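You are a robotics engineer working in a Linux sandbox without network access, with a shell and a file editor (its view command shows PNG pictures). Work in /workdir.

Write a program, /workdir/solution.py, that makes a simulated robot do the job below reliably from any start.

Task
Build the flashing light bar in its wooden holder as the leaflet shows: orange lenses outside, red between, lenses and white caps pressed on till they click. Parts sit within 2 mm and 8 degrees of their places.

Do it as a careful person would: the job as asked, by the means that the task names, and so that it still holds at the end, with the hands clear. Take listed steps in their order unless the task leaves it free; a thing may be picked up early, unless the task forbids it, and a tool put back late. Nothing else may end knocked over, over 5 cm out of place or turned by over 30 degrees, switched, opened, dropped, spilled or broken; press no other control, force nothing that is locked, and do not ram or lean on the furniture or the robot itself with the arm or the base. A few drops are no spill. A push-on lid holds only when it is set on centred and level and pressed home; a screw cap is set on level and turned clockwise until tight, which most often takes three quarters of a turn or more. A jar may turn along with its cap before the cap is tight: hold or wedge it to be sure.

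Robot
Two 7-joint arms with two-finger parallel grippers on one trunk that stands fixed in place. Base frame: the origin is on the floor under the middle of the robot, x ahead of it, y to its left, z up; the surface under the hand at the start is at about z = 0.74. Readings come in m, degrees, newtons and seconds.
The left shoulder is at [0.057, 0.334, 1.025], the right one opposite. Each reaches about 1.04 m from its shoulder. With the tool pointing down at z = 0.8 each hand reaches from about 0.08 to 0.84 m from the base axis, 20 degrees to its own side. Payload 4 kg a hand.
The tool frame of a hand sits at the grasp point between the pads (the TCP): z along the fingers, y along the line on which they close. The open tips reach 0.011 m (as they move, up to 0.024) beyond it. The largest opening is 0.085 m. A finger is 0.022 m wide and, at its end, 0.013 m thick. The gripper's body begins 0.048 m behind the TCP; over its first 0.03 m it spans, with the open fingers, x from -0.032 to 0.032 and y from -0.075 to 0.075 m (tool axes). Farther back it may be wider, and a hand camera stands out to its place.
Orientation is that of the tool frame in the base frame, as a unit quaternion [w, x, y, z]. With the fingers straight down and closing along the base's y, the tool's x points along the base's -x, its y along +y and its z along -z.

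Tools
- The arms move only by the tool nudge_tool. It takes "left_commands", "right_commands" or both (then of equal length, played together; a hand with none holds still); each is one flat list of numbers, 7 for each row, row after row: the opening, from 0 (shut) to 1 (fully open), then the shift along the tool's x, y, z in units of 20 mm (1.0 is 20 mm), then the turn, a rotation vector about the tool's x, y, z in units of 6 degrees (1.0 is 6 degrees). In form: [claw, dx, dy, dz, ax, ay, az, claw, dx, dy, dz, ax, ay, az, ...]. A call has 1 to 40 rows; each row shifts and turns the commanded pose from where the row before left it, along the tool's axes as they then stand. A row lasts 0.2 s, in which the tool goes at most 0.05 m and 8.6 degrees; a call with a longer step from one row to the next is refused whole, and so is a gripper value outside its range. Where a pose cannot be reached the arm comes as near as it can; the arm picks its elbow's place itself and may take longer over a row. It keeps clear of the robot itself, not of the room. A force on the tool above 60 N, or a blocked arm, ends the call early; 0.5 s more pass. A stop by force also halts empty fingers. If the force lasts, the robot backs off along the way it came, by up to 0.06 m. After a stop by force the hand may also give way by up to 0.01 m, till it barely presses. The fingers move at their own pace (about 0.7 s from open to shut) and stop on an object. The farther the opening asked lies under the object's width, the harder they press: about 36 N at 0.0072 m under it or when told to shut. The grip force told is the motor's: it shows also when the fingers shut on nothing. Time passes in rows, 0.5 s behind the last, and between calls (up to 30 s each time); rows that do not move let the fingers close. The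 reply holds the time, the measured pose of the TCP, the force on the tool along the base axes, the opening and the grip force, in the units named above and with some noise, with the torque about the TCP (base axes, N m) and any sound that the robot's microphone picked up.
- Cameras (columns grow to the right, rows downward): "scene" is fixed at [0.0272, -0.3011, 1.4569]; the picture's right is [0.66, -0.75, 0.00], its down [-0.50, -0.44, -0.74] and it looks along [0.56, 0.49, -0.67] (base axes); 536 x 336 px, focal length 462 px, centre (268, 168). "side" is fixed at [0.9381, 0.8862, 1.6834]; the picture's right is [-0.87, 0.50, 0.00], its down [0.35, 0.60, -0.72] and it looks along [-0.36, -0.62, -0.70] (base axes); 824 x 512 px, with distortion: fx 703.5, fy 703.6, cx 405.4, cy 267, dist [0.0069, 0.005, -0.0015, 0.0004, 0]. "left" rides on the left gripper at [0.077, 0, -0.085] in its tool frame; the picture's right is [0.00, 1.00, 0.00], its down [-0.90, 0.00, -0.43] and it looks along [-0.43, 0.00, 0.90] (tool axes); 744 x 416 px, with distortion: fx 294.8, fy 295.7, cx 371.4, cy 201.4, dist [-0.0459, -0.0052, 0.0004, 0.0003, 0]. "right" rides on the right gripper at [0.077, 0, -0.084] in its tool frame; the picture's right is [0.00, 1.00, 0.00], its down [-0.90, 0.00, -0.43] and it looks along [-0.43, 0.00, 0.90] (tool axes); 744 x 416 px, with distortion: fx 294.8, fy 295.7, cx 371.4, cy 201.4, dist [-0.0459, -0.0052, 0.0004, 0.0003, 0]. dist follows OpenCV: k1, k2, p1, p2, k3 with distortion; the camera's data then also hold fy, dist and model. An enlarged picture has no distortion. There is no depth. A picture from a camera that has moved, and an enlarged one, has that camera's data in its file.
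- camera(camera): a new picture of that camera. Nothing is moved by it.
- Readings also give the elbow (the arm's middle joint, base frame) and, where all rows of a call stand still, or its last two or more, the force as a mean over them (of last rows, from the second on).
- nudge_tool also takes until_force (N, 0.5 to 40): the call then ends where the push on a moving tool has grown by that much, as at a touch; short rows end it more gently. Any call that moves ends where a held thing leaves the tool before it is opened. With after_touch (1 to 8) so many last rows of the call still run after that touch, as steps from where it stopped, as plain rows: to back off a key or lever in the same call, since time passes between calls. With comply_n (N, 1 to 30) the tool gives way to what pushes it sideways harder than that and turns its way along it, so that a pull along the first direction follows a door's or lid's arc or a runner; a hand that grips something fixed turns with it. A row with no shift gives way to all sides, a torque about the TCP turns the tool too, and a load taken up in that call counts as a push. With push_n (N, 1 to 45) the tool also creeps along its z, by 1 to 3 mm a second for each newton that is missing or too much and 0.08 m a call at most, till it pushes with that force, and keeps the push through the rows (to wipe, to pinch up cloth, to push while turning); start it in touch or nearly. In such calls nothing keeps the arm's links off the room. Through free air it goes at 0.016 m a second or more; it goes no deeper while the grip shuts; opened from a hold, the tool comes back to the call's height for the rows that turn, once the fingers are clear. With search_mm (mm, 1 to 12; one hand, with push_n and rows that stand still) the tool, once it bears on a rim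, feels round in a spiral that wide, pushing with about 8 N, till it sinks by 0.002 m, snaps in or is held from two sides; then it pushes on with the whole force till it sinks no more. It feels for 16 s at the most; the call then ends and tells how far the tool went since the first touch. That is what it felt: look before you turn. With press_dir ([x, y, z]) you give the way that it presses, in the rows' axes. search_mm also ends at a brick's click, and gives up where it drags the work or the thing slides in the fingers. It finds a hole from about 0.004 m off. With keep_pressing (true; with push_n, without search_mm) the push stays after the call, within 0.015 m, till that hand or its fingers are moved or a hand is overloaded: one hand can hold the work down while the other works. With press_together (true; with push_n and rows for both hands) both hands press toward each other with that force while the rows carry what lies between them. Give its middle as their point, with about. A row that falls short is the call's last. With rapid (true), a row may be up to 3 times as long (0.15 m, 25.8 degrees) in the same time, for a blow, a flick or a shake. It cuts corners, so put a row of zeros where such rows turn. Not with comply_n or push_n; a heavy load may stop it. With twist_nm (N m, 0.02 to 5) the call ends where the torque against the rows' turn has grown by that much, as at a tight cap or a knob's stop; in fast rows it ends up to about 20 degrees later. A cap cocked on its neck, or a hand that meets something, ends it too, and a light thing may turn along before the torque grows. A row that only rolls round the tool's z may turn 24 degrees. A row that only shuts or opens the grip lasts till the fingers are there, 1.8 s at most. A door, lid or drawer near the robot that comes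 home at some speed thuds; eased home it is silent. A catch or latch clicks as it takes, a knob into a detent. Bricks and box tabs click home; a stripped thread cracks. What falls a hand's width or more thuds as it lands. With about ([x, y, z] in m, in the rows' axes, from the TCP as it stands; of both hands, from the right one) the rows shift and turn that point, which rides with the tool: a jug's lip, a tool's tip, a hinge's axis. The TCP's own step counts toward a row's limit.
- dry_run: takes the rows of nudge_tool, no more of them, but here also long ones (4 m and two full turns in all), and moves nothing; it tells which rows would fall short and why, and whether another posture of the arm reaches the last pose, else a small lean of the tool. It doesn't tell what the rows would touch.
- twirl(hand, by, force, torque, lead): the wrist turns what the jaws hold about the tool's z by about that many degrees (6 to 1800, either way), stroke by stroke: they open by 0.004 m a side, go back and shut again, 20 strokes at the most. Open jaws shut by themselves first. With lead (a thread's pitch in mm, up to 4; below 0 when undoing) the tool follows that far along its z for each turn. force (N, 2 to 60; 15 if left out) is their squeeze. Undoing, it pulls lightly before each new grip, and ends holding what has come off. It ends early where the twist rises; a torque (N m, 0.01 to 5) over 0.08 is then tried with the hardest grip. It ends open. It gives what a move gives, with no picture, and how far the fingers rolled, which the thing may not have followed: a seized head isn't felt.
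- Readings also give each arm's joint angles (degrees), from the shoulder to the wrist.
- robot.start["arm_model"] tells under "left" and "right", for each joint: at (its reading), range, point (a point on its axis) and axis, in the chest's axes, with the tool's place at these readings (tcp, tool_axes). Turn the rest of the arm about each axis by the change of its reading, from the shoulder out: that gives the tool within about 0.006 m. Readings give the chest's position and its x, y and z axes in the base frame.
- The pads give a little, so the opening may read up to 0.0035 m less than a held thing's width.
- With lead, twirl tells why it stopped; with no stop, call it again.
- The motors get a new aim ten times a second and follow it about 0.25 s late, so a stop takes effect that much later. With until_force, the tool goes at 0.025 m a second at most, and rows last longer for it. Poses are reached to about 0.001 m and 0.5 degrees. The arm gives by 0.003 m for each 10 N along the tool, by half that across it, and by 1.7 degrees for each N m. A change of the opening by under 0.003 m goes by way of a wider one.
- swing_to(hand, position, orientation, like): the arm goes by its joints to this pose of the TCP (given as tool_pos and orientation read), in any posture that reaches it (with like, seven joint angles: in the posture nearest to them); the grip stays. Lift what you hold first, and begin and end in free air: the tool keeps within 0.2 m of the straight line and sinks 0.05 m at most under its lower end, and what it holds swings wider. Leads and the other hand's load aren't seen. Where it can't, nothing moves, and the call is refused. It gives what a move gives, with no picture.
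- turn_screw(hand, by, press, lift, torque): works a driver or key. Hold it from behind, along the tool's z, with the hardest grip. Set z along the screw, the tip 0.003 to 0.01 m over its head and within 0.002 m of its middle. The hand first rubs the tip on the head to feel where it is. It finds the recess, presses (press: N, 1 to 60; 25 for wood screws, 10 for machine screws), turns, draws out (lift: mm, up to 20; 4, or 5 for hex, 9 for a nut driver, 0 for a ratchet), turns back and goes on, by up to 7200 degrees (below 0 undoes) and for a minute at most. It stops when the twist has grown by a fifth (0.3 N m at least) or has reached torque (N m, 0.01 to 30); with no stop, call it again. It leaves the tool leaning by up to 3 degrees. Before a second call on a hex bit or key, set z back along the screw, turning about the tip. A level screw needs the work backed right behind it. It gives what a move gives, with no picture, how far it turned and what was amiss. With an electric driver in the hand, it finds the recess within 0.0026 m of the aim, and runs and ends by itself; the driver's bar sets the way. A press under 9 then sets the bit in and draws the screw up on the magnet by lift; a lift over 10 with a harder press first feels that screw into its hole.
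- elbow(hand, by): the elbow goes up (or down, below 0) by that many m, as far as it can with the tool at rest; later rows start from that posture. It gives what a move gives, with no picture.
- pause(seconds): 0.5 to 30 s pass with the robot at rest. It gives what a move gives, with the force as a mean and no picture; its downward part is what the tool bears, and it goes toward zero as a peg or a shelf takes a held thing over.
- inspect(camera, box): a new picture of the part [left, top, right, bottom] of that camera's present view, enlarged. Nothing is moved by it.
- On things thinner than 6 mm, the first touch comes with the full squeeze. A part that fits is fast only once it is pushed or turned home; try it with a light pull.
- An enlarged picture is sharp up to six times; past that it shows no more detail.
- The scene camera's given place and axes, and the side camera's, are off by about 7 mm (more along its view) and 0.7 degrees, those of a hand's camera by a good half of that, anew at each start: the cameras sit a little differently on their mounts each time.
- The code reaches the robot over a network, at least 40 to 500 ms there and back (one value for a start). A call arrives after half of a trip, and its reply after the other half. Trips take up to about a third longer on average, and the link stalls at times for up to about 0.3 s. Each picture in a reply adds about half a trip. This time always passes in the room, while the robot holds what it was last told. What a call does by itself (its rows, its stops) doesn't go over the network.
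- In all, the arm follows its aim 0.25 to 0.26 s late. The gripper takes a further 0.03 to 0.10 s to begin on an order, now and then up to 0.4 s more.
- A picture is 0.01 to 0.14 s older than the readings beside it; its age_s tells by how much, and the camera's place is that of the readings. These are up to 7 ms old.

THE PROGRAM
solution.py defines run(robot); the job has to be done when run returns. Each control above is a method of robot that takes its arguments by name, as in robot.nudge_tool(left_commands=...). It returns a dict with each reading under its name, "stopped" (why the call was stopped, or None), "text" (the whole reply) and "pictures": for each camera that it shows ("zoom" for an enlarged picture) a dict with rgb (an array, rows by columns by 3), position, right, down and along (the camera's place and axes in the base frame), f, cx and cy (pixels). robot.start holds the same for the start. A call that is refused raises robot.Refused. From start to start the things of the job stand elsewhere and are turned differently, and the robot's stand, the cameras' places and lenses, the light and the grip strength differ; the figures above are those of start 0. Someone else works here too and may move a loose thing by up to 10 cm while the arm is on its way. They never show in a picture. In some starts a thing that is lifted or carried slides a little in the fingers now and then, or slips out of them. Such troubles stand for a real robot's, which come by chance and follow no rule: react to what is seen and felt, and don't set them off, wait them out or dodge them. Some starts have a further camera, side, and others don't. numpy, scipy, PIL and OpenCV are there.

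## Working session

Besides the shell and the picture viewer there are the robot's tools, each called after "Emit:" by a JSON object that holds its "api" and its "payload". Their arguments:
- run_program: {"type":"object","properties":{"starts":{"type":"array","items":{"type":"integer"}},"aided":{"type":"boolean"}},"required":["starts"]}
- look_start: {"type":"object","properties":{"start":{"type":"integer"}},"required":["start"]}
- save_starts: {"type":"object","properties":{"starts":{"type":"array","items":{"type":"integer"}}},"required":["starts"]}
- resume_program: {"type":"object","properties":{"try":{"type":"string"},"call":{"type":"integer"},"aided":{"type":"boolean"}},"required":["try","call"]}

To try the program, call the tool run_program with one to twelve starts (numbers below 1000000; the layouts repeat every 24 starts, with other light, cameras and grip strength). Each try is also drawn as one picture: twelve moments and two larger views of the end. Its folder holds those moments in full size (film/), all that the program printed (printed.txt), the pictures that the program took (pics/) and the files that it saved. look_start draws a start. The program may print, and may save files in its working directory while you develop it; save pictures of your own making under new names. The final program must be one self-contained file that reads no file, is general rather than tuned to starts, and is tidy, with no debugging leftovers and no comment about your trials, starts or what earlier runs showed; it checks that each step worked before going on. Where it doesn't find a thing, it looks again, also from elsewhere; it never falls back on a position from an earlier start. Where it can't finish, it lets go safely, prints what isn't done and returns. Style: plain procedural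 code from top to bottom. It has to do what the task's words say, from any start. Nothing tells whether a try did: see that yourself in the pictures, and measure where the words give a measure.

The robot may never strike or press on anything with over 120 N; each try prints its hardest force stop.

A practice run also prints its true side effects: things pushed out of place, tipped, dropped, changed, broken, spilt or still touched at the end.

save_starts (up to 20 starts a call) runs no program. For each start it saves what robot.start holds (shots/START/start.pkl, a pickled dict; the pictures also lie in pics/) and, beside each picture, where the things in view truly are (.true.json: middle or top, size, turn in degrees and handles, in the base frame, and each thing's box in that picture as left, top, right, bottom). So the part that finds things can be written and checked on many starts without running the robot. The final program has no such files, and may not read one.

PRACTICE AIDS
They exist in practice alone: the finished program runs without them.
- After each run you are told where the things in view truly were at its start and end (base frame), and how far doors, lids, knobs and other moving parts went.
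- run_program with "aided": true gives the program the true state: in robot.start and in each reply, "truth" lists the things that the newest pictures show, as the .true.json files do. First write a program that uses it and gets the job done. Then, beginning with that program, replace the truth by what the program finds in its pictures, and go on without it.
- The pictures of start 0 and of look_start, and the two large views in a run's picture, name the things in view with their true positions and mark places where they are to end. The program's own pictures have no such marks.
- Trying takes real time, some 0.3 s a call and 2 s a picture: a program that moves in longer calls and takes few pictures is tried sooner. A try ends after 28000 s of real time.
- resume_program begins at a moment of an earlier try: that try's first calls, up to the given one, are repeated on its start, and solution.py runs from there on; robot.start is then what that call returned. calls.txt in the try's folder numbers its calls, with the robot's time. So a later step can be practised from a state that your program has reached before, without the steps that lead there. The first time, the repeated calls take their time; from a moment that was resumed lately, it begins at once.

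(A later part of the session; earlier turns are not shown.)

Emit:
{"api": "run_program", "payload": {"starts": [28,30,31,32,33,34,35,24], "aided": true}}

```text
start 28: the program ran to its end; ended at 788 s after 390 calls; force stops 0; side effects: none; picture: runs/021_start28/film.png
truly, at the start (base frame, m): flasher unit middle [0.74, 0.177, 0.743], turned 24.0 degrees; flasher unit middle [0.586, 0.251, 0.743], turned 156.0 degrees; flasher unit middle [0.539, 0.142, 0.746], turned 64.0 degrees; flasher unit middle [0.661, 0.269, 0.743], turned -129.0 degrees; black front cover middle [0.74, 0.023, 0.748], turned -85.0 degrees; white post cap middle [0.581, 0.301, 0.747], turned -81.0 degrees; white post cap middle [0.759, 0.315, 0.747], turned 55.0 degrees; orange lens middle [0.528, -0.032, 0.75], turned -114.0 degrees; red lens middle [0.529, 0.057, 0.75], turned -78.0 degrees; red lens middle [0.61, -0.097, 0.75], turned -91.0 degrees; orange lens middle [0.49, -0.11, 0.75], turned -95.0 degrees; yellow t-shirt middle [0.579, -0.325, 0.778]; red signal lamp middle [0.49, 0.46, 0.752], turned -89.0 degrees; teal round cell middle [0.551, 0.445, 0.751], turned -90.0 degrees; grey basket middle [0.67, -0.33, 0.77], turned -90.0 degrees; green signal lamp middle [0.49, 0.51, 0.752], turned -85.0 degrees
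truly, at the end (base frame, m): flasher unit middle [0.625, 0.177, 0.757], turned -90.0 degrees; flasher unit middle [0.625, 0.081, 0.757], turned -90.0 degrees; flasher unit middle [0.539, 0.142, 0.746], turned 64.0 degrees; flasher unit middle [0.625, 0.129, 0.757], turned -90.0 degrees; black front cover middle [0.74, 0.023, 0.748], turned -85.0 degrees; white post cap middle [0.581, 0.301, 0.747], turned -81.0 degrees; white post cap middle [0.759, 0.315, 0.747], turned 55.0 degrees; orange lens middle [0.528, -0.032, 0.75], turned -114.0 degrees; red lens middle [0.523, 0.059, 0.75], turned -72.0 degrees; red lens middle [0.61, -0.097, 0.75], turned -91.0 degrees; orange lens middle [0.49, -0.11, 0.75], turned -95.0 degrees; grey back plate middle [0.625, 0.105, 0.763], turned -90.0 degrees; yellow t-shirt middle [0.579, -0.325, 0.778]; leaflet middle [0.901, 0.136, 0.873], turned -88.0 degrees; spacer sleeve middle [0.68, 0.408, 0.756], turned -90.0 degrees; teal round cell middle [0.6, 0.445, 0.751], turned -90.0 degrees
140 Trouble: the flasher sits askew in the fingers
204 Trouble: the flasher sits askew in the fingers
784 Not done: flasher, cover, cap, cap, orange lens, red lens, red lens, orange lens
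787 verdict [('flasher', 72), ('cover', 0), ('cap', -104), ('cap', 104), ('orange lens', -72), ('red lens', -24), ('red lens', 24), ('orange lens', 72)]

start 30: the program ran to its end; ended at 682 s after 318 calls; force stops 0; side effects: none; picture: runs/021_start30/film.png
truly, at the start (base frame, m): flasher unit middle [0.563, -0.017, 0.743], turned -24.0 degrees; flasher unit middle [0.59, 0.137, 0.743], turned -42.0 degrees; flasher unit middle [0.757, 0.117, 0.743], turned 54.0 degrees; flasher unit middle [0.489, 0.174, 0.743], turned -145.0 degrees; black front cover middle [0.743, -0.105, 0.748], turned -88.0 degrees; white post cap middle [0.711, 0.119, 0.747], turned -55.0 degrees; white post cap middle [0.59, 0.073, 0.747], turned -89.0 degrees; orange lens middle [0.504, -0.195, 0.75], turned -104.0 degrees; red lens middle [0.519, -0.112, 0.75], turned -119.0 degrees; red lens middle [0.671, -0.298, 0.75], turned 155.0 degrees; orange lens middle [0.556, -0.304, 0.75], turned -119.0 degrees; teal round cell middle [0.55, 0.245, 0.751], turned -90.0 degrees; red signal lamp middle [0.49, 0.26, 0.752], turned -89.0 degrees; teal round cell middle [0.6, 0.245, 0.751], turned -90.0 degrees; green signal lamp middle [0.49, 0.31, 0.752], turned -85.0 degrees; spacer sleeve middle [0.68, 0.208, 0.756], turned -90.0 degrees
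truly, at the end (base frame, m): flasher unit middle [0.625, -0.168, 0.757], turned -90.0 degrees; flasher unit middle [0.626, -0.071, 0.757], turned -90.0 degrees; flasher unit middle [0.625, -0.119, 0.757], turned -90.0 degrees; flasher unit middle [0.626, -0.023, 0.757], turned -90.0 degrees; black front cover middle [0.625, -0.095, 0.762], turned -90.0 degrees; white post cap middle [0.625, -0.198, 0.777], turned -56.0 degrees; white post cap middle [0.625, 0.008, 0.777], turned -88.0 degrees; orange lens middle [0.625, -0.167, 0.774], turned -107.0 degrees; red lens middle [0.625, -0.119, 0.774], turned -123.0 degrees; red lens middle [0.625, -0.071, 0.774], turned 153.0 degrees; orange lens middle [0.624, -0.023, 0.774], turned -121.0 degrees; grey back plate middle [0.625, -0.095, 0.763], turned -90.0 degrees; blue relay middle [0.497, 0.362, 0.758], turned -95.0 degrees; yellow fuse carrier middle [0.497, 0.41, 0.752], turned -86.0 degrees; brown probe block middle [0.497, 0.455, 0.752], turned -92.0 degrees; green signal lamp middle [0.49, 0.31, 0.752], turned -85.0 degrees
149 Trouble: the flasher did not go into its place
264 Trouble: the flasher did not go into its place
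389 Trouble: the fingers met something on the way to the cover
395 Trouble: the cover is not where it was seen
678 The light bar is built.
682 verdict GOOD

start 31: the program ran to its end; ended at 445 s after 155 calls; force stops 0; side effects: none; picture: runs/021_start31/film.png
truly, at the start (base frame, m): flasher unit middle [0.606, 0.36, 0.743], turned -37.0 degrees; flasher unit middle [0.602, 0.013, 0.743], turned -69.0 degrees; flasher unit middle [0.506, 0.269, 0.743], turned 158.0 degrees; flasher unit middle [0.631, 0.311, 0.743], turned 14.0 degrees; black front cover middle [0.772, 0.075, 0.748], turned 81.0 degrees; white post cap middle [0.774, 0.292, 0.747], turned -67.0 degrees; white post cap middle [0.774, 0.223, 0.747], turned -105.0 degrees; orange lens middle [0.535, -0.024, 0.75], turned -89.0 degrees; red lens middle [0.553, 0.072, 0.75], turned -101.0 degrees; red lens middle [0.659, -0.111, 0.75], turned -115.0 degrees; orange lens middle [0.582, -0.088, 0.75], turned -114.0 degrees; red signal lamp middle [0.54, 0.46, 0.752], turned -89.0 degrees; teal round cell middle [0.601, 0.445, 0.751], turned -90.0 degrees; teal round cell middle [0.65, 0.445, 0.751], turned -90.0 degrees; green signal lamp middle [0.54, 0.51, 0.752], turned -85.0 degrees; spacer sleeve middle [0.73, 0.408, 0.756], turned -90.0 degrees
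truly, at the end (base frame, m): flasher unit middle [0.675, 0.176, 0.757], turned -90.0 degrees; flasher unit middle [0.674, 0.08, 0.757], turned -90.0 degrees; flasher unit middle [0.599, 0.166, 0.743], turned -101.0 degrees; flasher unit middle [0.675, 0.128, 0.757], turned -90.0 degrees; black front cover middle [0.772, 0.075, 0.748], turned 81.0 degrees; white post cap middle [0.774, 0.292, 0.747], turned -67.0 degrees; white post cap middle [0.774, 0.223, 0.747], turned -105.0 degrees; orange lens middle [0.535, -0.024, 0.75], turned -89.0 degrees; red lens middle [0.553, 0.072, 0.75], turned -101.0 degrees; red lens middle [0.659, -0.111, 0.75], turned -115.0 degrees; orange lens middle [0.582, -0.088, 0.75], turned -114.0 degrees; grey back plate middle [0.674, 0.104, 0.763], turned -90.0 degrees; yellow t-shirt middle [0.629, -0.325, 0.778]; spacer sleeve middle [0.73, 0.408, 0.756], turned -90.0 degrees; leaflet middle [0.98, 0.173, 0.873], turned -84.0 degrees; teal round cell middle [0.65, 0.445, 0.751], turned -90.0 degrees
156 Trouble: the fingers met something on the way to the flasher
185 Trouble: the flasher is not where it was seen
227 Trouble: the flasher slipped out of the fingers
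442 Not done: flasher, cover, cap, cap, orange lens, red lens, red lens, orange lens
445 verdict [('flasher', 72), ('cover', 0), ('cap', -104), ('cap', 104), ('orange lens', -72), ('red lens', -24), ('red lens', 24), ('orange lens', 72)]

start 32: the program ran to its end; ended at 787 s after 199 calls; force stops 0; side effects: none; picture: runs/021_start32/film.png
truly, at the start (base frame, m): flasher unit middle [0.505, 0.128, 0.753], turned -8.0 degrees; flasher unit middle [0.651, 0.167, 0.743], turned 95.0 degrees; flasher unit middle [0.455, 0.025, 0.743], turned -19.0 degrees; flasher unit middle [0.73, 0.127, 0.743], turned -178.0 degrees; black front cover middle [0.75, -0.091, 0.748], turned -110.0 degrees; white post cap middle [0.75, 0.083, 0.747], turned -122.0 degrees; white post cap middle [0.587, 0.141, 0.747], turned -60.0 degrees; orange lens middle [0.483, -0.181, 0.75], turned -94.0 degrees; red lens middle [0.541, -0.097, 0.75], turned -30.0 degrees; red lens middle [0.628, -0.251, 0.75], turned 121.0 degrees; orange lens middle [0.512, -0.26, 0.75], turned -102.0 degrees; red signal lamp middle [0.49, 0.31, 0.752], turned -89.0 degrees; teal round cell middle [0.55, 0.295, 0.751], turned -90.0 degrees; teal round cell middle [0.6, 0.295, 0.751], turned -90.0 degrees; green signal lamp middle [0.49, 0.36, 0.752], turned -85.0 degrees; grey back plate middle [0.625, -0.045, 0.763], turned -90.0 degrees
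truly, at the end (base frame, m): flasher unit middle [0.505, 0.128, 0.753], turned -8.0 degrees; flasher unit middle [0.624, -0.068, 0.757], turned -90.0 degrees; flasher unit middle [0.624, -0.02, 0.757], turned -90.0 degrees; flasher unit middle [0.624, 0.028, 0.757], turned -90.0 degrees; black front cover middle [0.75, -0.091, 0.748], turned -110.0 degrees; white post cap middle [0.75, 0.083, 0.747], turned -122.0 degrees; white post cap middle [0.587, 0.141, 0.747], turned -60.0 degrees; orange lens middle [0.483, -0.181, 0.75], turned -94.0 degrees; red lens middle [0.541, -0.097, 0.75], turned -30.0 degrees; red lens middle [0.628, -0.251, 0.75], turned 121.0 degrees; orange lens middle [0.512, -0.26, 0.75], turned -102.0 degrees; grey back plate middle [0.624, -0.044, 0.763], turned -90.0 degrees; blue relay middle [0.497, 0.412, 0.758], turned -95.0 degrees; yellow fuse carrier middle [0.497, 0.46, 0.752], turned -86.0 degrees; green signal lamp middle [0.49, 0.36, 0.752], turned -85.0 degrees; brown probe block middle [0.497, 0.505, 0.752], turned -92.0 degrees
181 Trouble: the flasher is not where it was seen
226 Trouble: the flasher did not go into its place
285 Trouble: the flasher is not where it was seen
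308 Trouble: the flasher is not where it was seen
330 Trouble: the flasher is not where it was seen
350 Trouble: the flasher is not where it was seen
371 Trouble: the flasher is not where it was seen
395 Trouble: the flasher is not where it was seen
415 Trouble: the flasher is not where it was seen
436 Trouble: the flasher is not where it was seen
457 Trouble: the flasher is not where it was seen
477 Trouble: the flasher is not where it was seen
497 Trouble: the flasher is not where it was seen
521 Trouble: the flasher is not where it was seen
542 Trouble: the flasher is not where it was seen
565 Trouble: the flasher is not where it was seen
590 Trouble: the flasher is not where it was seen
614 Trouble: the flasher is not where it was seen
636 Trouble: the flasher is not where it was seen
660 Trouble: the flasher is not where it was seen
684 Trouble: the flasher is not where it was seen
708 Trouble: the flasher is not where it was seen
730 Trouble: the flasher is not where it was seen
754 Trouble: the flasher is not where it was seen
777 Trouble: the flasher is not where it was seen
783 Not done: flasher, cover, cap, cap, orange lens, red lens, red lens, orange lens
787 verdict [('flasher', 72), ('cover', 0), ('cap', -104), ('cap', 104), ('orange lens', -72), ('red lens', -24), ('red lens', 24), ('orange lens', 72)]

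start 33: the program ran to its end; ended at 697 s after 314 calls; force stops 0; side effects: none; picture: runs/021_start33/film.png
truly, at the start (base frame, m): flasher unit middle [0.726, 0.151, 0.743], turned -4.0 degrees; flasher unit middle [0.592, 0.04, 0.745], turned -36.0 degrees; flasher unit middle [0.644, 0.24, 0.743], turned 33.0 degrees; flasher unit middle [0.692, 0.219, 0.743], turned -92.0 degrees; black front cover middle [0.821, 0.054, 0.748], turned -105.0 degrees; white post cap middle [0.616, 0.147, 0.747], turned -114.0 degrees; white post cap middle [0.656, 0.175, 0.747], turned -61.0 degrees; orange lens middle [0.561, -0.139, 0.75], turned -88.0 degrees; red lens middle [0.584, -0.039, 0.75], turned -97.0 degrees; red lens middle [0.717, -0.159, 0.75], turned -78.0 degrees; orange lens middle [0.55, -0.221, 0.75], turned -95.0 degrees; red signal lamp middle [0.54, 0.36, 0.752], turned -89.0 degrees; green signal lamp middle [0.54, 0.41, 0.752], turned -85.0 degrees; teal round cell middle [0.6, 0.345, 0.751], turned -90.0 degrees; blue relay middle [0.547, 0.462, 0.758], turned -95.0 degrees; teal round cell middle [0.65, 0.345, 0.751], turned -90.0 degrees
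truly, at the end (base frame, m): flasher unit middle [0.675, -0.02, 0.757], turned -90.0 degrees; flasher unit middle [0.675, -0.068, 0.757], turned -90.0 degrees; flasher unit middle [0.675, 0.077, 0.757], turned -90.0 degrees; flasher unit middle [0.675, 0.029, 0.757], turned -90.0 degrees; black front cover middle [0.674, 0.004, 0.762], turned -90.0 degrees; white post cap middle [0.674, 0.108, 0.777], turned -115.0 degrees; white post cap middle [0.675, -0.098, 0.777], turned -46.0 degrees; orange lens middle [0.674, 0.076, 0.774], turned -84.0 degrees; red lens middle [0.674, -0.02, 0.774], turned -94.0 degrees; red lens middle [0.674, 0.028, 0.774], turned -74.0 degrees; orange lens middle [0.674, -0.068, 0.774], turned -97.0 degrees; grey back plate middle [0.675, 0.005, 0.763], turned -90.0 degrees; yellow t-shirt middle [0.629, -0.425, 0.778]; spacer sleeve middle [0.73, 0.308, 0.756], turned -90.0 degrees; teal round cell middle [0.65, 0.345, 0.751], turned -90.0 degrees; teal round cell middle [0.6, 0.345, 0.751], turned -90.0 degrees
360 Trouble: the cover slipped out of the fingers
693 The light bar is built.
697 verdict GOOD

start 34: the program ran to its end; ended at 567 s after 257 calls; force stops 0; side effects: none; picture: runs/021_start34/film.png
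truly, at the start (base frame, m): flasher unit middle [0.406, 0.093, 0.743], turned 118.0 degrees; flasher unit middle [0.514, 0.301, 0.743], turned 26.0 degrees; flasher unit middle [0.443, 0.349, 0.743], turned -14.0 degrees; flasher unit middle [0.645, 0.219, 0.743], turned -117.0 degrees; black front cover middle [0.649, -0.073, 0.748], turned 93.0 degrees; white post cap middle [0.597, 0.235, 0.747], turned 133.0 degrees; white post cap middle [0.525, 0.285, 0.747], turned -59.0 degrees; orange lens middle [0.489, -0.088, 0.75], turned -89.0 degrees; red lens middle [0.47, -0.029, 0.75], turned -93.0 degrees; red lens middle [0.568, -0.15, 0.75], turned -135.0 degrees; orange lens middle [0.453, -0.162, 0.75], turned -74.0 degrees; teal round cell middle [0.5, 0.395, 0.751], turned -90.0 degrees; teal round cell middle [0.55, 0.395, 0.751], turned -90.0 degrees; grey back plate middle [0.575, 0.055, 0.763], turned -90.0 degrees; spacer sleeve middle [0.63, 0.358, 0.756], turned -90.0 degrees; red signal lamp middle [0.44, 0.41, 0.752], turned -89.0 degrees
truly, at the end (base frame, m): flasher unit middle [0.576, 0.03, 0.757], turned -89.0 degrees; flasher unit middle [0.575, -0.018, 0.757], turned -89.0 degrees; flasher unit middle [0.576, 0.126, 0.757], turned -90.0 degrees; flasher unit middle [0.575, 0.079, 0.757], turned -90.0 degrees; black front cover middle [0.576, 0.055, 0.762], turned 90.0 degrees; white post cap middle [0.576, -0.048, 0.777], turned 133.0 degrees; white post cap middle [0.576, 0.158, 0.777], turned -59.0 degrees; orange lens middle [0.576, 0.127, 0.774], turned -91.0 degrees; red lens middle [0.576, 0.079, 0.774], turned -91.0 degrees; red lens middle [0.576, 0.031, 0.774], turned -133.0 degrees; orange lens middle [0.576, -0.017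, 0.774], turned -77.0 degrees; grey back plate middle [0.576, 0.055, 0.763], turned -90.0 degrees; yellow t-shirt middle [0.529, -0.375, 0.778]; grey basket middle [0.62, -0.38, 0.77], turned -90.0 degrees; spacer sleeve middle [0.63, 0.358, 0.756], turned -90.0 degrees; teal round cell middle [0.55, 0.395, 0.751], turned -90.0 degrees
563 The light bar is built.
566 verdict GOOD

start 35: the program ran to its end; ended at 733 s after 323 calls; force stops 0; side effects: none; picture: runs/021_start35/film.png
truly, at the start (base frame, m): flasher unit middle [0.586, 0.259, 0.743], turned 164.0 degrees; flasher unit middle [0.505, 0.27, 0.743], turned 140.0 degrees; flasher unit middle [0.741, 0.072, 0.743], turned -167.0 degrees; flasher unit middle [0.581, 0.34, 0.743], turned 55.0 degrees; black front cover middle [0.669, 0.12, 0.748], turned -93.0 degrees; white post cap middle [0.565, 0.295, 0.747], turned -90.0 degrees; white post cap middle [0.727, 0.195, 0.747], turned -102.0 degrees; orange lens middle [0.446, -0.027, 0.75], turned -105.0 degrees; red lens middle [0.477, 0.057, 0.75], turned -70.0 degrees; red lens middle [0.619, -0.101, 0.75], turned -95.0 degrees; orange lens middle [0.549, -0.096, 0.75], turned -126.0 degrees; yellow t-shirt middle [0.529, -0.325, 0.778]; red signal lamp middle [0.44, 0.46, 0.752], turned -89.0 degrees; teal round cell middle [0.5, 0.445, 0.751], turned -90.0 degrees; teal round cell middle [0.55, 0.445, 0.751], turned -90.0 degrees; green signal lamp middle [0.44, 0.51, 0.752], turned -85.0 degrees
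truly, at the end (base frame, m): flasher unit middle [0.574, 0.179, 0.759], turned -63.0 degrees; flasher unit middle [0.575, 0.081, 0.757], turned -90.0 degrees; flasher unit middle [0.575, 0.033, 0.757], turned -90.0 degrees; flasher unit middle [0.575, 0.13, 0.757], turned -90.0 degrees; black front cover middle [0.574, 0.106, 0.762], turned -90.0 degrees; white post cap middle [0.575, 0.208, 0.777], turned -91.0 degrees; white post cap middle [0.575, 0.002, 0.777], turned -42.0 degrees; orange lens middle [0.575, 0.178, 0.774], turned -108.0 degrees; red lens middle [0.575, 0.13, 0.774], turned -83.0 degrees; red lens middle [0.574, 0.082, 0.774], turned -93.0 degrees; orange lens middle [0.574, 0.034, 0.774], turned -130.0 degrees; grey back plate middle [0.575, 0.105, 0.763], turned -90.0 degrees; yellow t-shirt middle [0.529, -0.325, 0.778]; spacer sleeve middle [0.63, 0.408, 0.756], turned -90.0 degrees; grey basket middle [0.62, -0.33, 0.77], turned -90.0 degrees; teal round cell middle [0.55, 0.445, 0.751], turned -90.0 degrees
190 Trouble: the flasher did not go into its place
278 Trouble: the flasher did not go into its place
729 The light bar is built.
732 verdict [('flasher', -72)]

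start 24: the program ran to its end; ended at 581 s after 283 calls; force stops 0; side effects: none; picture: runs/021_start24/film.png
truly, at the start (base frame, m): flasher unit middle [0.513, -0.011, 0.743], turned 75.0 degrees; flasher unit middle [0.511, 0.308, 0.743], turned 83.0 degrees; flasher unit middle [0.579, 0.31, 0.743], turned -54.0 degrees; flasher unit middle [0.689, 0.218, 0.743], turned -155.0 degrees; black front cover middle [0.674, 0.064, 0.748], turned 83.0 degrees; white post cap middle [0.519, 0.255, 0.747], turned -63.0 degrees; white post cap middle [0.552, 0.267, 0.747], turned -91.0 degrees; orange lens middle [0.461, -0.085, 0.75], turned -69.0 degrees; red lens middle [0.436, 0.006, 0.75], turned -78.0 degrees; red lens middle [0.638, -0.157, 0.75], turned -104.0 degrees; orange lens middle [0.541, -0.137, 0.75], turned -85.0 degrees; grey back plate middle [0.575, 0.055, 0.763], turned -90.0 degrees; yellow t-shirt middle [0.529, -0.375, 0.778]; teal round cell middle [0.5, 0.395, 0.751], turned -90.0 degrees; red signal lamp middle [0.44, 0.41, 0.752], turned -89.0 degrees; grey basket middle [0.62, -0.38, 0.77], turned -90.0 degrees
truly, at the end (base frame, m): flasher unit middle [0.575, -0.018, 0.757], turned -90.0 degrees; flasher unit middle [0.575, 0.078, 0.757], turned -90.0 degrees; flasher unit middle [0.575, 0.127, 0.757], turned -90.0 degrees; flasher unit middle [0.575, 0.031, 0.757], turned -90.0 degrees; black front cover middle [0.576, 0.054, 0.762], turned 90.0 degrees; white post cap middle [0.575, 0.158, 0.777], turned -76.0 degrees; white post cap middle [0.575, -0.048, 0.777], turned -91.0 degrees; orange lens middle [0.576, 0.126, 0.774], turned -59.0 degrees; red lens middle [0.576, 0.078, 0.774], turned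 -140.0 degrees; red lens middle [0.576, 0.03, 0.774], turned -106.0 degrees; orange lens middle [0.576, -0.018, 0.774], turned -88.0 degrees; grey back plate middle [0.575, 0.055, 0.763], turned -90.0 degrees; yellow t-shirt middle [0.529, -0.375, 0.778]; grey basket middle [0.62, -0.38, 0.77], turned -90.0 degrees; spacer sleeve middle [0.63, 0.358, 0.756], turned -90.0 degrees; teal round cell middle [0.55, 0.395, 0.751], turned -90.0 degrees
274 Trouble: the flasher did not go into its place
439 Trouble: the fingers did not close on the orange lens as they should
443 Trouble: the orange lens is not where it was seen
577 The light bar is built.
580 verdict GOOD
```

```bash
cd /workdir && ls && wc -l src/*
```

```text
ba0.py
ba1.py
c1.py
c2.py
c3.py
collect.py
d1.py
dbg
dev.py
devlib.py
e1.py
e2.py
e3.py
e4.py
e5.py
e6.py
e7.py
ed.py
f1.py
f2.py
f3.py
f4.py
f5.py
f6.py
g1.py
g2.py
g3.py
g4.py
g5.py
h1.py
h2.py
h3.py
h4.py
lg.sh
m1.py
m2.py
mk.sh
mont.py
p1.py
p2.py
pics
pl.py
runs
s1.py
shots
solution.py
src
start0
sv.py
tmp
tr.py
  294 src/10_base.py
  145 src/20_outline.py
  191 src/30_finding.py
  195 src/40_stock.py
  146 src/50_planning.py
  281 src/60_assembly.py
 1252 total
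```

```bash
cd /workdir && cat src/10_base.py src/20_outline.py
```

```text
"""Builds the flashing light bar: flasher boards, front cover, post caps, lenses.

Each hand first calibrates its camera on the wooden holder. Every part is then looked at from just
above, gripped, looked at again in the fingers, and set in by touch. A part that lies askew, too far
away or too close to something is first set down on free mat and gripped anew.
"""
import functools
import itertools

import cv2
import numpy as np
from scipy.ndimage import gaussian_filter1d, map_coordinates
from scipy.spatial.transform import Rotation
from scipy.special import ndtr

MM = 0.001
UP = np.array([0.0, 0.0, 1.0])
TABLE = 0.74
CARRY = TABLE + 0.085          # TCP height at which the fingers and their load clear the work
SIDE = {"left": 1, "right": -1}
FULL_OPENING = 85 * MM
ROW_UNITS = np.repeat([20 * MM, np.radians(6)], 3)
REACH = 0.72                   # shoulder to wrist, with the elbow still a little bent
YAW_RANGE = (-20, 280)         # of the left hand; the right one's is its mirror image
TOUCH = 4                      # N

arms = {}                      # what is known of each arm: its build, its camera, what it holds
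now = {}                       # the newest readings
work = {}                      # the holder, the rest beside it, and where other things stand
parts = []                     # the parts that have been seen


class Trouble(Exception):
    """A step did not work as planned."""


# ---------------------------------------------------------------- frames

def rotation(vector):
    return cv2.Rodrigues(np.array(vector, float))[0]


def turn(axis, degrees):
    return rotation(np.radians(degrees) * np.asarray(axis))


def heading(degrees):
    return np.array([np.cos(np.radians(degrees)), np.sin(np.radians(degrees)), 0.0])


def bearing(vector):
    return np.degrees(np.arctan2(vector[1], vector[0]))


def wrap(degrees):
    return (degrees + 180) % 360 - 180


def frame(position, axes=np.eye(3)):
    pose = np.eye(4)
    pose[:3, :3], pose[:3, 3] = axes, position
    return pose


def shifted(pose, shift):
    return frame(pose[:3, 3] + shift, pose[:3, :3])


def above(pose, mm):
    return shifted(pose, UP * mm * MM)


def ahead(pose, length):
    return shifted(pose, pose[:3, 2] * length)


def nudged(pose, change):
    """The pose moved by six numbers along and about its own axes (m, radians)."""
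    return pose @ frame(change[:3], rotation(change[3:6]))


def change_between(start, end):
    change = np.linalg.inv(start) @ end
    return np.append(change[:3, 3], Rotation.from_matrix(change[:3, :3]).as_rotvec())


def apply(pose, points):
    return np.asarray(points) @ pose[:3, :3].T + pose[:3, 3]


def distance(a, b, axes=3):
    return np.linalg.norm(a[:axes, 3] - b[:axes, 3])


def angle_between(a, b):
    return np.degrees(np.linalg.norm(change_between(a, b)[3:]))


def tilt_of(pose):
    return np.degrees(np.arccos(np.clip(pose[2, 2], -1, 1)))


def fingers_down(yaw, lean=0):
    """Tool axes with the fingers down, or leaning toward the heading yaw, which the camera faces."""
    return turn(UP, yaw) @ turn([0, 1, 0], 180 - lean)


# ---------------------------------------------------------------- the arms

def note(reply):
    now.update(reply, heard=reply.get("heard"))
    now["clicked"] = now.get("clicked") or "snap" in str(reply.get("heard"))
    return reply


def tool_pose(hand):
    w, x, y, z = now[hand + "_orientation"]
    return frame(now[hand + "_tool_pos"], Rotation.from_quat([x, y, z, w]).as_matrix())


def opening(hand):
    return now[hand + "_grip_width"]


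def tip_reach(width):
    """How far the finger tips stand beyond the TCP at an opening."""
    return np.interp(width / MM, [0, 21, 34, 48, 64, 85], [24.2, 24.2, 23.2, 21.2, 17.8, 11]) * MM


def set_up_arms(robot):
    note(robot.start)
    chest = frame(now["chest position"], np.array(now["chest axes"]).T)
    for hand in SIDE:
        model = robot.start["arm_model"][hand]
        picture = robot.start["pictures"][hand]
        arms[hand] = {
            "shoulder": apply(chest, model["point"][1]),
            "length": np.linalg.norm(np.subtract(model["tcp"], model["point"][5])),
            "width": FULL_OPENING, "load": None,
            "lens": picture, "fix": np.zeros(6),
            "mount": np.linalg.inv(tool_pose(hand)) @ make_view(picture)["pose"],
        }


def stretch(hand, position, axes):
    wrist = position - axes[:3, 2] * arms[hand]["length"]
    return np.linalg.norm(wrist - arms[hand]["shoulder"], axis=-1)


def wrist_yaw(hand, axes):
    """The tool's yaw, counted along the way that this wrist can turn."""
    level = np.cross(axes[:3, 1], UP) if abs(axes[2, 1]) < abs(axes[2, 0]) else -axes[:3, 0]
    low = sum(YAW_RANGE) / 2 - 180
    return SIDE[hand] * ((SIDE[hand] * bearing(level) - low) % 360 + low)


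def can_reach(hand, position, axes):
    """Whether the hand can work at that position (or those), and hover over it."""
    turnable = YAW_RANGE[0] <= SIDE[hand] * wrist_yaw(hand, axes) <= YAW_RANGE[1]
    return turnable & (np.maximum(stretch(hand, position, axes), stretch(hand, position + UP * 0.06, axes)) < REACH)


def path(hand, start, goal, step):
    """Poses from start to goal; the wrist turns the way that it can."""
    yaws = wrist_yaw(hand, start), wrist_yaw(hand, goal)
    leans = [Rotation.from_matrix(pose[:3, :3] @ fingers_down(yaw).T).as_rotvec()
             for pose, yaw in zip((start, goal), yaws)]
    swing = abs(yaws[1] - yaws[0]) + np.degrees(np.linalg.norm(leans[1] - leans[0]))
    count = int(max(distance(start, goal) / step, swing / 7.5)) + 1
    return [frame(start[:3, 3] + (goal[:3, 3] - start[:3, 3]) * t,
                  rotation(leans[0] + (leans[1] - leans[0]) * t) @ fingers_down(yaws[0] + (yaws[1] - yaws[0]) * t))
            for t in np.arange(1, count + 1) / count]


def play(robot, hand, poses, **options):
    """Sends the poses as rows, counted from where the hand is."""
    for first in range(0, len(poses), 40):
        steps = [tool_pose(hand)] + poses[first:first + 40]
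        rows = [[arms[hand]["width"] / FULL_OPENING, *change_between(a, b).round(6) / ROW_UNITS]
                for a, b in zip(steps, steps[1:])]
        if note(robot.nudge_tool(**{hand + "_commands": np.ravel(rows).tolist()}, **options))["stopped"]:
            break


def move(robot, hand, *goals, step=40 * MM, **options):
    poses = [tool_pose(hand)]
    for goal in goals:
        poses += path(hand, poses[-1], goal, step)
    play(robot, hand, poses[1:], **options)


def feel_toward(robot, hand, *goals, step=5 * MM):
    """Moves slowly by the goals, or till a touch; tells how far the hand is from the last, along its fingers."""
    move(robot, hand, *goals, step=step, until_force=TOUCH)
    return change_between(tool_pose(hand), goals[-1])[2]


def set_fingers(robot, hand, width):
    arms[hand]["width"] = float(np.clip(width, 0, FULL_OPENING))
    play(robot, hand, [tool_pose(hand)])


def raised(pose, height=CARRY):
    return shifted(pose, UP * max(height - pose[2, 3], 0))


def check_load(hand):
    load = arms[hand]["load"]
    if load and opening(hand) < max(load["width"] / 2, arms[hand]["width"] + 0.7 * MM):
        arms[hand]["load"] = None
        forget(load["part"])
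        work["lost at"] = tool_pose(hand)[:3, 3]
        raise Trouble(f"the {load['part']['name']} slipped out of the fingers")


def travel(robot, hand, goal):
    """Goes up, across and down to the goal, with the other hand out of the way."""
    for other in SIDE:
        if other != hand:
            park(robot, other)
    arms[hand]["parked"] = False
    move(robot, hand, raised(tool_pose(hand)), raised(goal), goal, goal)
    check_load(hand)
    if distance(tool_pose(hand), goal) > 12 * MM or angle_between(tool_pose(hand), goal) > 3:
        raise Trouble(f"the {hand} arm fell short of a pose")


def park(robot, hand, swing=False):
    """Takes the hand to its own side; by a swing, into a posture that leaves the wrist free to turn."""
    arm = arms[hand]
    if arm.get("parked"):
        return
    goal = frame(arm["shoulder"] + [0.36, SIDE[hand] * 0.08, -0.02], fingers_down(SIDE[hand] * 60))
    x, y, z, w = Rotation.from_matrix(goal[:3, :3]).as_quat()
    if not swing:
        move(robot, hand, raised(tool_pose(hand), CARRY + 0.06), goal)
    try:
        note(robot.swing_to(hand=hand, position=goal[:3, 3].tolist(), orientation=[w, x, y, z],
                            like=[-25, 15, -20, 105, 5, 60, 100]))
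    except robot.Refused:
        move(robot, hand, goal)
    arm["parked"] = True


# ---------------------------------------------------------------- cameras

def make_view(picture):
    axes = np.stack([picture["right"], picture["down"], picture["along"]], axis=1)
    told = frame(picture["position"], Rotation.from_matrix(axes).as_matrix())
    return dict(picture, told=told, pose=told)


def project(view, points, pose=None):
    """Pixel places (column, row) of points in the base frame."""
    pose = view["pose"] if pose is None else pose
    local = (np.asarray(points) - pose[:3, 3]) @ pose[:3, :3]
    depth = np.maximum(local[..., 2], 1e-3)
    x, y = local[..., 0] / depth, local[..., 1] / depth
    if "dist" in view:
        k1, k2, p1, p2, k3 = view["dist"]
        r2 = np.minimum(x * x + y * y, 3.0)
        k = 1 + r2 * (k1 + r2 * (k2 + r2 * k3))
        x, y = (x * k + 2 * p1 * x * y + p2 * (r2 + 2 * x * x),
                y * k + 2 * p2 * x * y + p1 * (r2 + 2 * y * y))
    return np.stack([view["f"] * x + view["cx"] - 0.5,
                     view.get("fy", view["f"]) * y + view["cy"] - 0.5], axis=-1)


def look(robot, hand, points=None, margin=10):
    """A picture of the hand's camera, enlarged on the points if any are given."""
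    arm = arms[hand]
    if points is None:
        picture = note(robot.camera(camera=hand))["pictures"][hand]
    else:
        pixels = project(arm["lens"], points, nudged(tool_pose(hand) @ arm["mount"], arm["fix"]))
        size = np.array(arm["lens"]["rgb"].shape[1::-1])
        span = size * np.clip(max((np.ptp(pixels, axis=0) + 2 * margin) / size), 1 / 6, 0.85)
        corner = np.clip((pixels.min(0) + pixels.max(0) - span) / 2, 0, size - span)
        box = [int(v) for v in (*corner, *(corner + span))]
        picture = note(robot.inspect(camera=hand, box=box))["pictures"]["zoom"]
    carried = tool_pose(hand) @ arm["mount"]
    return dict(make_view(picture), carried=carried, pose=nudged(carried, arm["fix"]),
                tool=tool_pose(hand), opening=opening(hand))


def view_from(robot, hand, target, yaw, away, lean=0):
    """Takes the camera to where it sees the target from that far away, clear of the fingers."""
    across = heading(bearing(target - arms[hand]["shoulder"]) - 90)
    sight = arms[hand]["mount"][:3, 3] + away * np.array([-0.26, 0, 0.966])
    for degrees in range(lean, 60, 2):
        axes = turn(across, degrees) @ fingers_down(SIDE[hand] * yaw)
        if stretch(hand, target - axes @ sight, axes) < REACH:
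            break
    travel(robot, hand, frame(target - axes @ sight, axes))


# ---------------------------------------------------------------- outlines in pictures

def warm(rgb):
    return (rgb[..., 0] - rgb[..., 2]) / (rgb[..., 0] + rgb[..., 2] + 16)


def cool(rgb):
    return -warm(rgb)


def colourful(rgb):
    return np.ptp(rgb, axis=-1) / (rgb.max(-1) + rgb.min(-1) + 16)


def dark(rgb):
    return -0.6 * np.log(rgb.max(-1) + 24)


def black(rgb):
    """Dark and without colour; shadows on the mat, however deep, don't count."""
    return dark(np.maximum(rgb, 110)) - colourful(rgb)


def white(rgb):
    return -dark(rgb) - 1.5 * colourful(rgb)


def block(length, width, low, high, x=0, y=0):
    """Corners of a box, from its measures in mm."""
    return np.array([[x + i * length / 2, y + j * width / 2, z] for i in (-1, 1) for j in (-1, 1)
                     for z in (low, high)]) * MM


def lathe(*rings):
    """Corners of a round thing, from (diameter, height) pairs in mm."""
    return np.array([heading(angle) * diameter / 2 + UP * z for diameter, z in rings
                     for angle in range(0, 360, 10)]) * MM


def finger_corners(width, side):
    """Corners of one finger in the tool's frame, from its tip up to its knuckle."""
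    levels = ((0, 11, 0, 13), (18, 11, 0, 15), (36, 12, 0, 22), (56, 18, -4, 36))
    return np.array([[x * half * MM, side * (width / 2 + y * MM), tip_reach(width) - back * MM]
                     for back, half, *faces in levels for x in (-1, 1) for y in faces])


def hidden(view):
    """The part of a hand camera's picture that the fingers cover."""
    if "hidden" not in view:
        view["hidden"] = np.zeros(view["rgb"].shape[:2], np.float32)
        for side in (-1, 1) if "tool" in view else ():
            corners = finger_corners(view["opening"], side)
            hull = cv2.convexHull(project(view, apply(view["tool"], corners)).astype(np.int32))
            cv2.fillConvexPoly(view["hidden"], hull, 1)
            cv2.polylines(view["hidden"], [hull], True, 1, int(view["f"] / 30))
    return view["hidden"]


def sample(image, pixels):
    return map_coordinates(image, [pixels[..., 1], pixels[..., 0]], order=1, cval=np.nan)


def channel(view, tone):
    if tone not in view:
        view[tone] = tone(view["rgb"].astype(np.float32))
        view[tone][hidden(view) > 0] = np.nan
    return view[tone]


def silhouette(view, pose, corners, count=120):
    """Points along a convex thing's outline as the camera sees it, and their outward directions."""
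    local = apply(np.linalg.inv(view["pose"]) @ pose, corners)
    flat = (local[:, :2] / np.maximum(local[:, 2:], 1e-3)).astype(np.float32)
    ring = cv2.convexHull(flat * 1000, returnPoints=False)[:, 0]
    ring = corners[np.append(ring, ring[0])]
    steps = np.diff(ring, axis=0)
    run = np.append(0, np.cumsum(np.linalg.norm(steps, axis=1)))
    places = (np.arange(count) + 0.5) / count * run[-1]
    side = np.searchsorted(run, places) - 1
    points = ring[side] + steps[side] * ((places - run[side]) / np.diff(run)[side])[:, None]
    outward = np.cross(steps[side], points - apply(np.linalg.inv(pose), view["pose"][:3, 3]))
    return points, outward / np.linalg.norm(outward, axis=1, keepdims=True)


def find_edges(view, pose, corners, tone, span):
    """Searches across the outline for the step in tone: outline points, planes seen, share seen."""
    points, outward = silhouette(view, pose, corners)
    eye = apply(np.linalg.inv(pose), view["pose"][:3, 3])
    along = np.cross(points - eye, outward)
    along /= np.linalg.norm(along, axis=1, keepdims=True)
    offsets, spacing = np.linspace(-span, span, 49, retstep=True)
    lines = points[:, None] + outward[:, None] * offsets[:, None]
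    profiles = np.mean([sample(channel(view, tone), project(view, apply(pose, lines + along[:, None] * d)))
                        for d in np.linspace(-0.6, 0.6, 5) * MM], axis=0)
    blur = max(np.linalg.norm(eye) / view["f"] / spacing, 1.5)
    steps = -gaussian_filter1d(profiles, blur, axis=1, order=1) * blur * 2.5
    visible = np.isfinite(steps).all(axis=1)
    steps[~visible] = 0
    peak = np.clip(steps.argmax(axis=1), 1, len(offsets) - 2)
    before, best, after = (steps[np.arange(len(peak)), peak + i] for i in (-1, 0, 1))
    found = (best > 0.05) & (best >= before) & (best >= after)
    offset = offsets[peak] + spacing / 2 * (before - after) / np.minimum(before - 2 * best + after, -1e-9)
    planes = np.cross(along, points + outward * offset[:, None] - eye) @ pose[:3, :3].T @ view["pose"][:3, :3]
    planes /= np.linalg.norm(planes, axis=1, keepdims=True)
    return points[found], planes[found], visible.sum()


def edge_misses(camera, pose, edges):
    """How far, in mm, the outline points lie from the planes in which they were seen."""
    points, planes, _ = edges
    return (apply(np.linalg.inv(camera) @ pose, points) * planes).sum(axis=1) / MM


def solve(misses, change, rounds=8):
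    """The change, in units of its expected size, that best removes the misses; big ones count little."""
    unit = np.eye(len(change))
    for _ in range(rounds):
        values = misses(change)
        slopes = np.array([misses(change + 0.004 * nudge) - values for nudge in unit]) / 0.004
        weighted = slopes / (1 + values ** 2)
        step = np.linalg.solve(weighted @ slopes.T + unit, weighted @ values + change)
        change = min((change - step * size for size in (0.5, 1, 2, 4)),
                     key=lambda x: x @ x + np.log1p(misses(x) ** 2).sum())
        if abs(step).max() < 0.004:
            break
    return change


def in_units(freedom):
    return np.append(np.multiply(freedom[:3], MM), np.radians(freedom[3:]))


def fit_outline(views, pose, corners, tone, freedom, span):
    """Moves the pose till its outline fits; freedom is how far off it may be (mm, degrees)."""
    units, change = in_units(freedom), np.zeros(6)

    def misses(x):
        return np.concatenate([edge_misses(view["pose"], nudged(pose, x * units), edges) for view, edges in seen])
    for reach in (span, (span + 2) / 2, 2, 2):
        seen = [(view, find_edges(view, nudged(pose, change * units), corners, tone, reach * MM)) for view in views]
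        change = solve(lambda x: misses(x) * 5 / reach, change)
    visible = sum(edges[2] for view, edges in seen)
    return nudged(pose, change * units), (abs(misses(change)) < 0.6).sum() / max(visible, 90)
```

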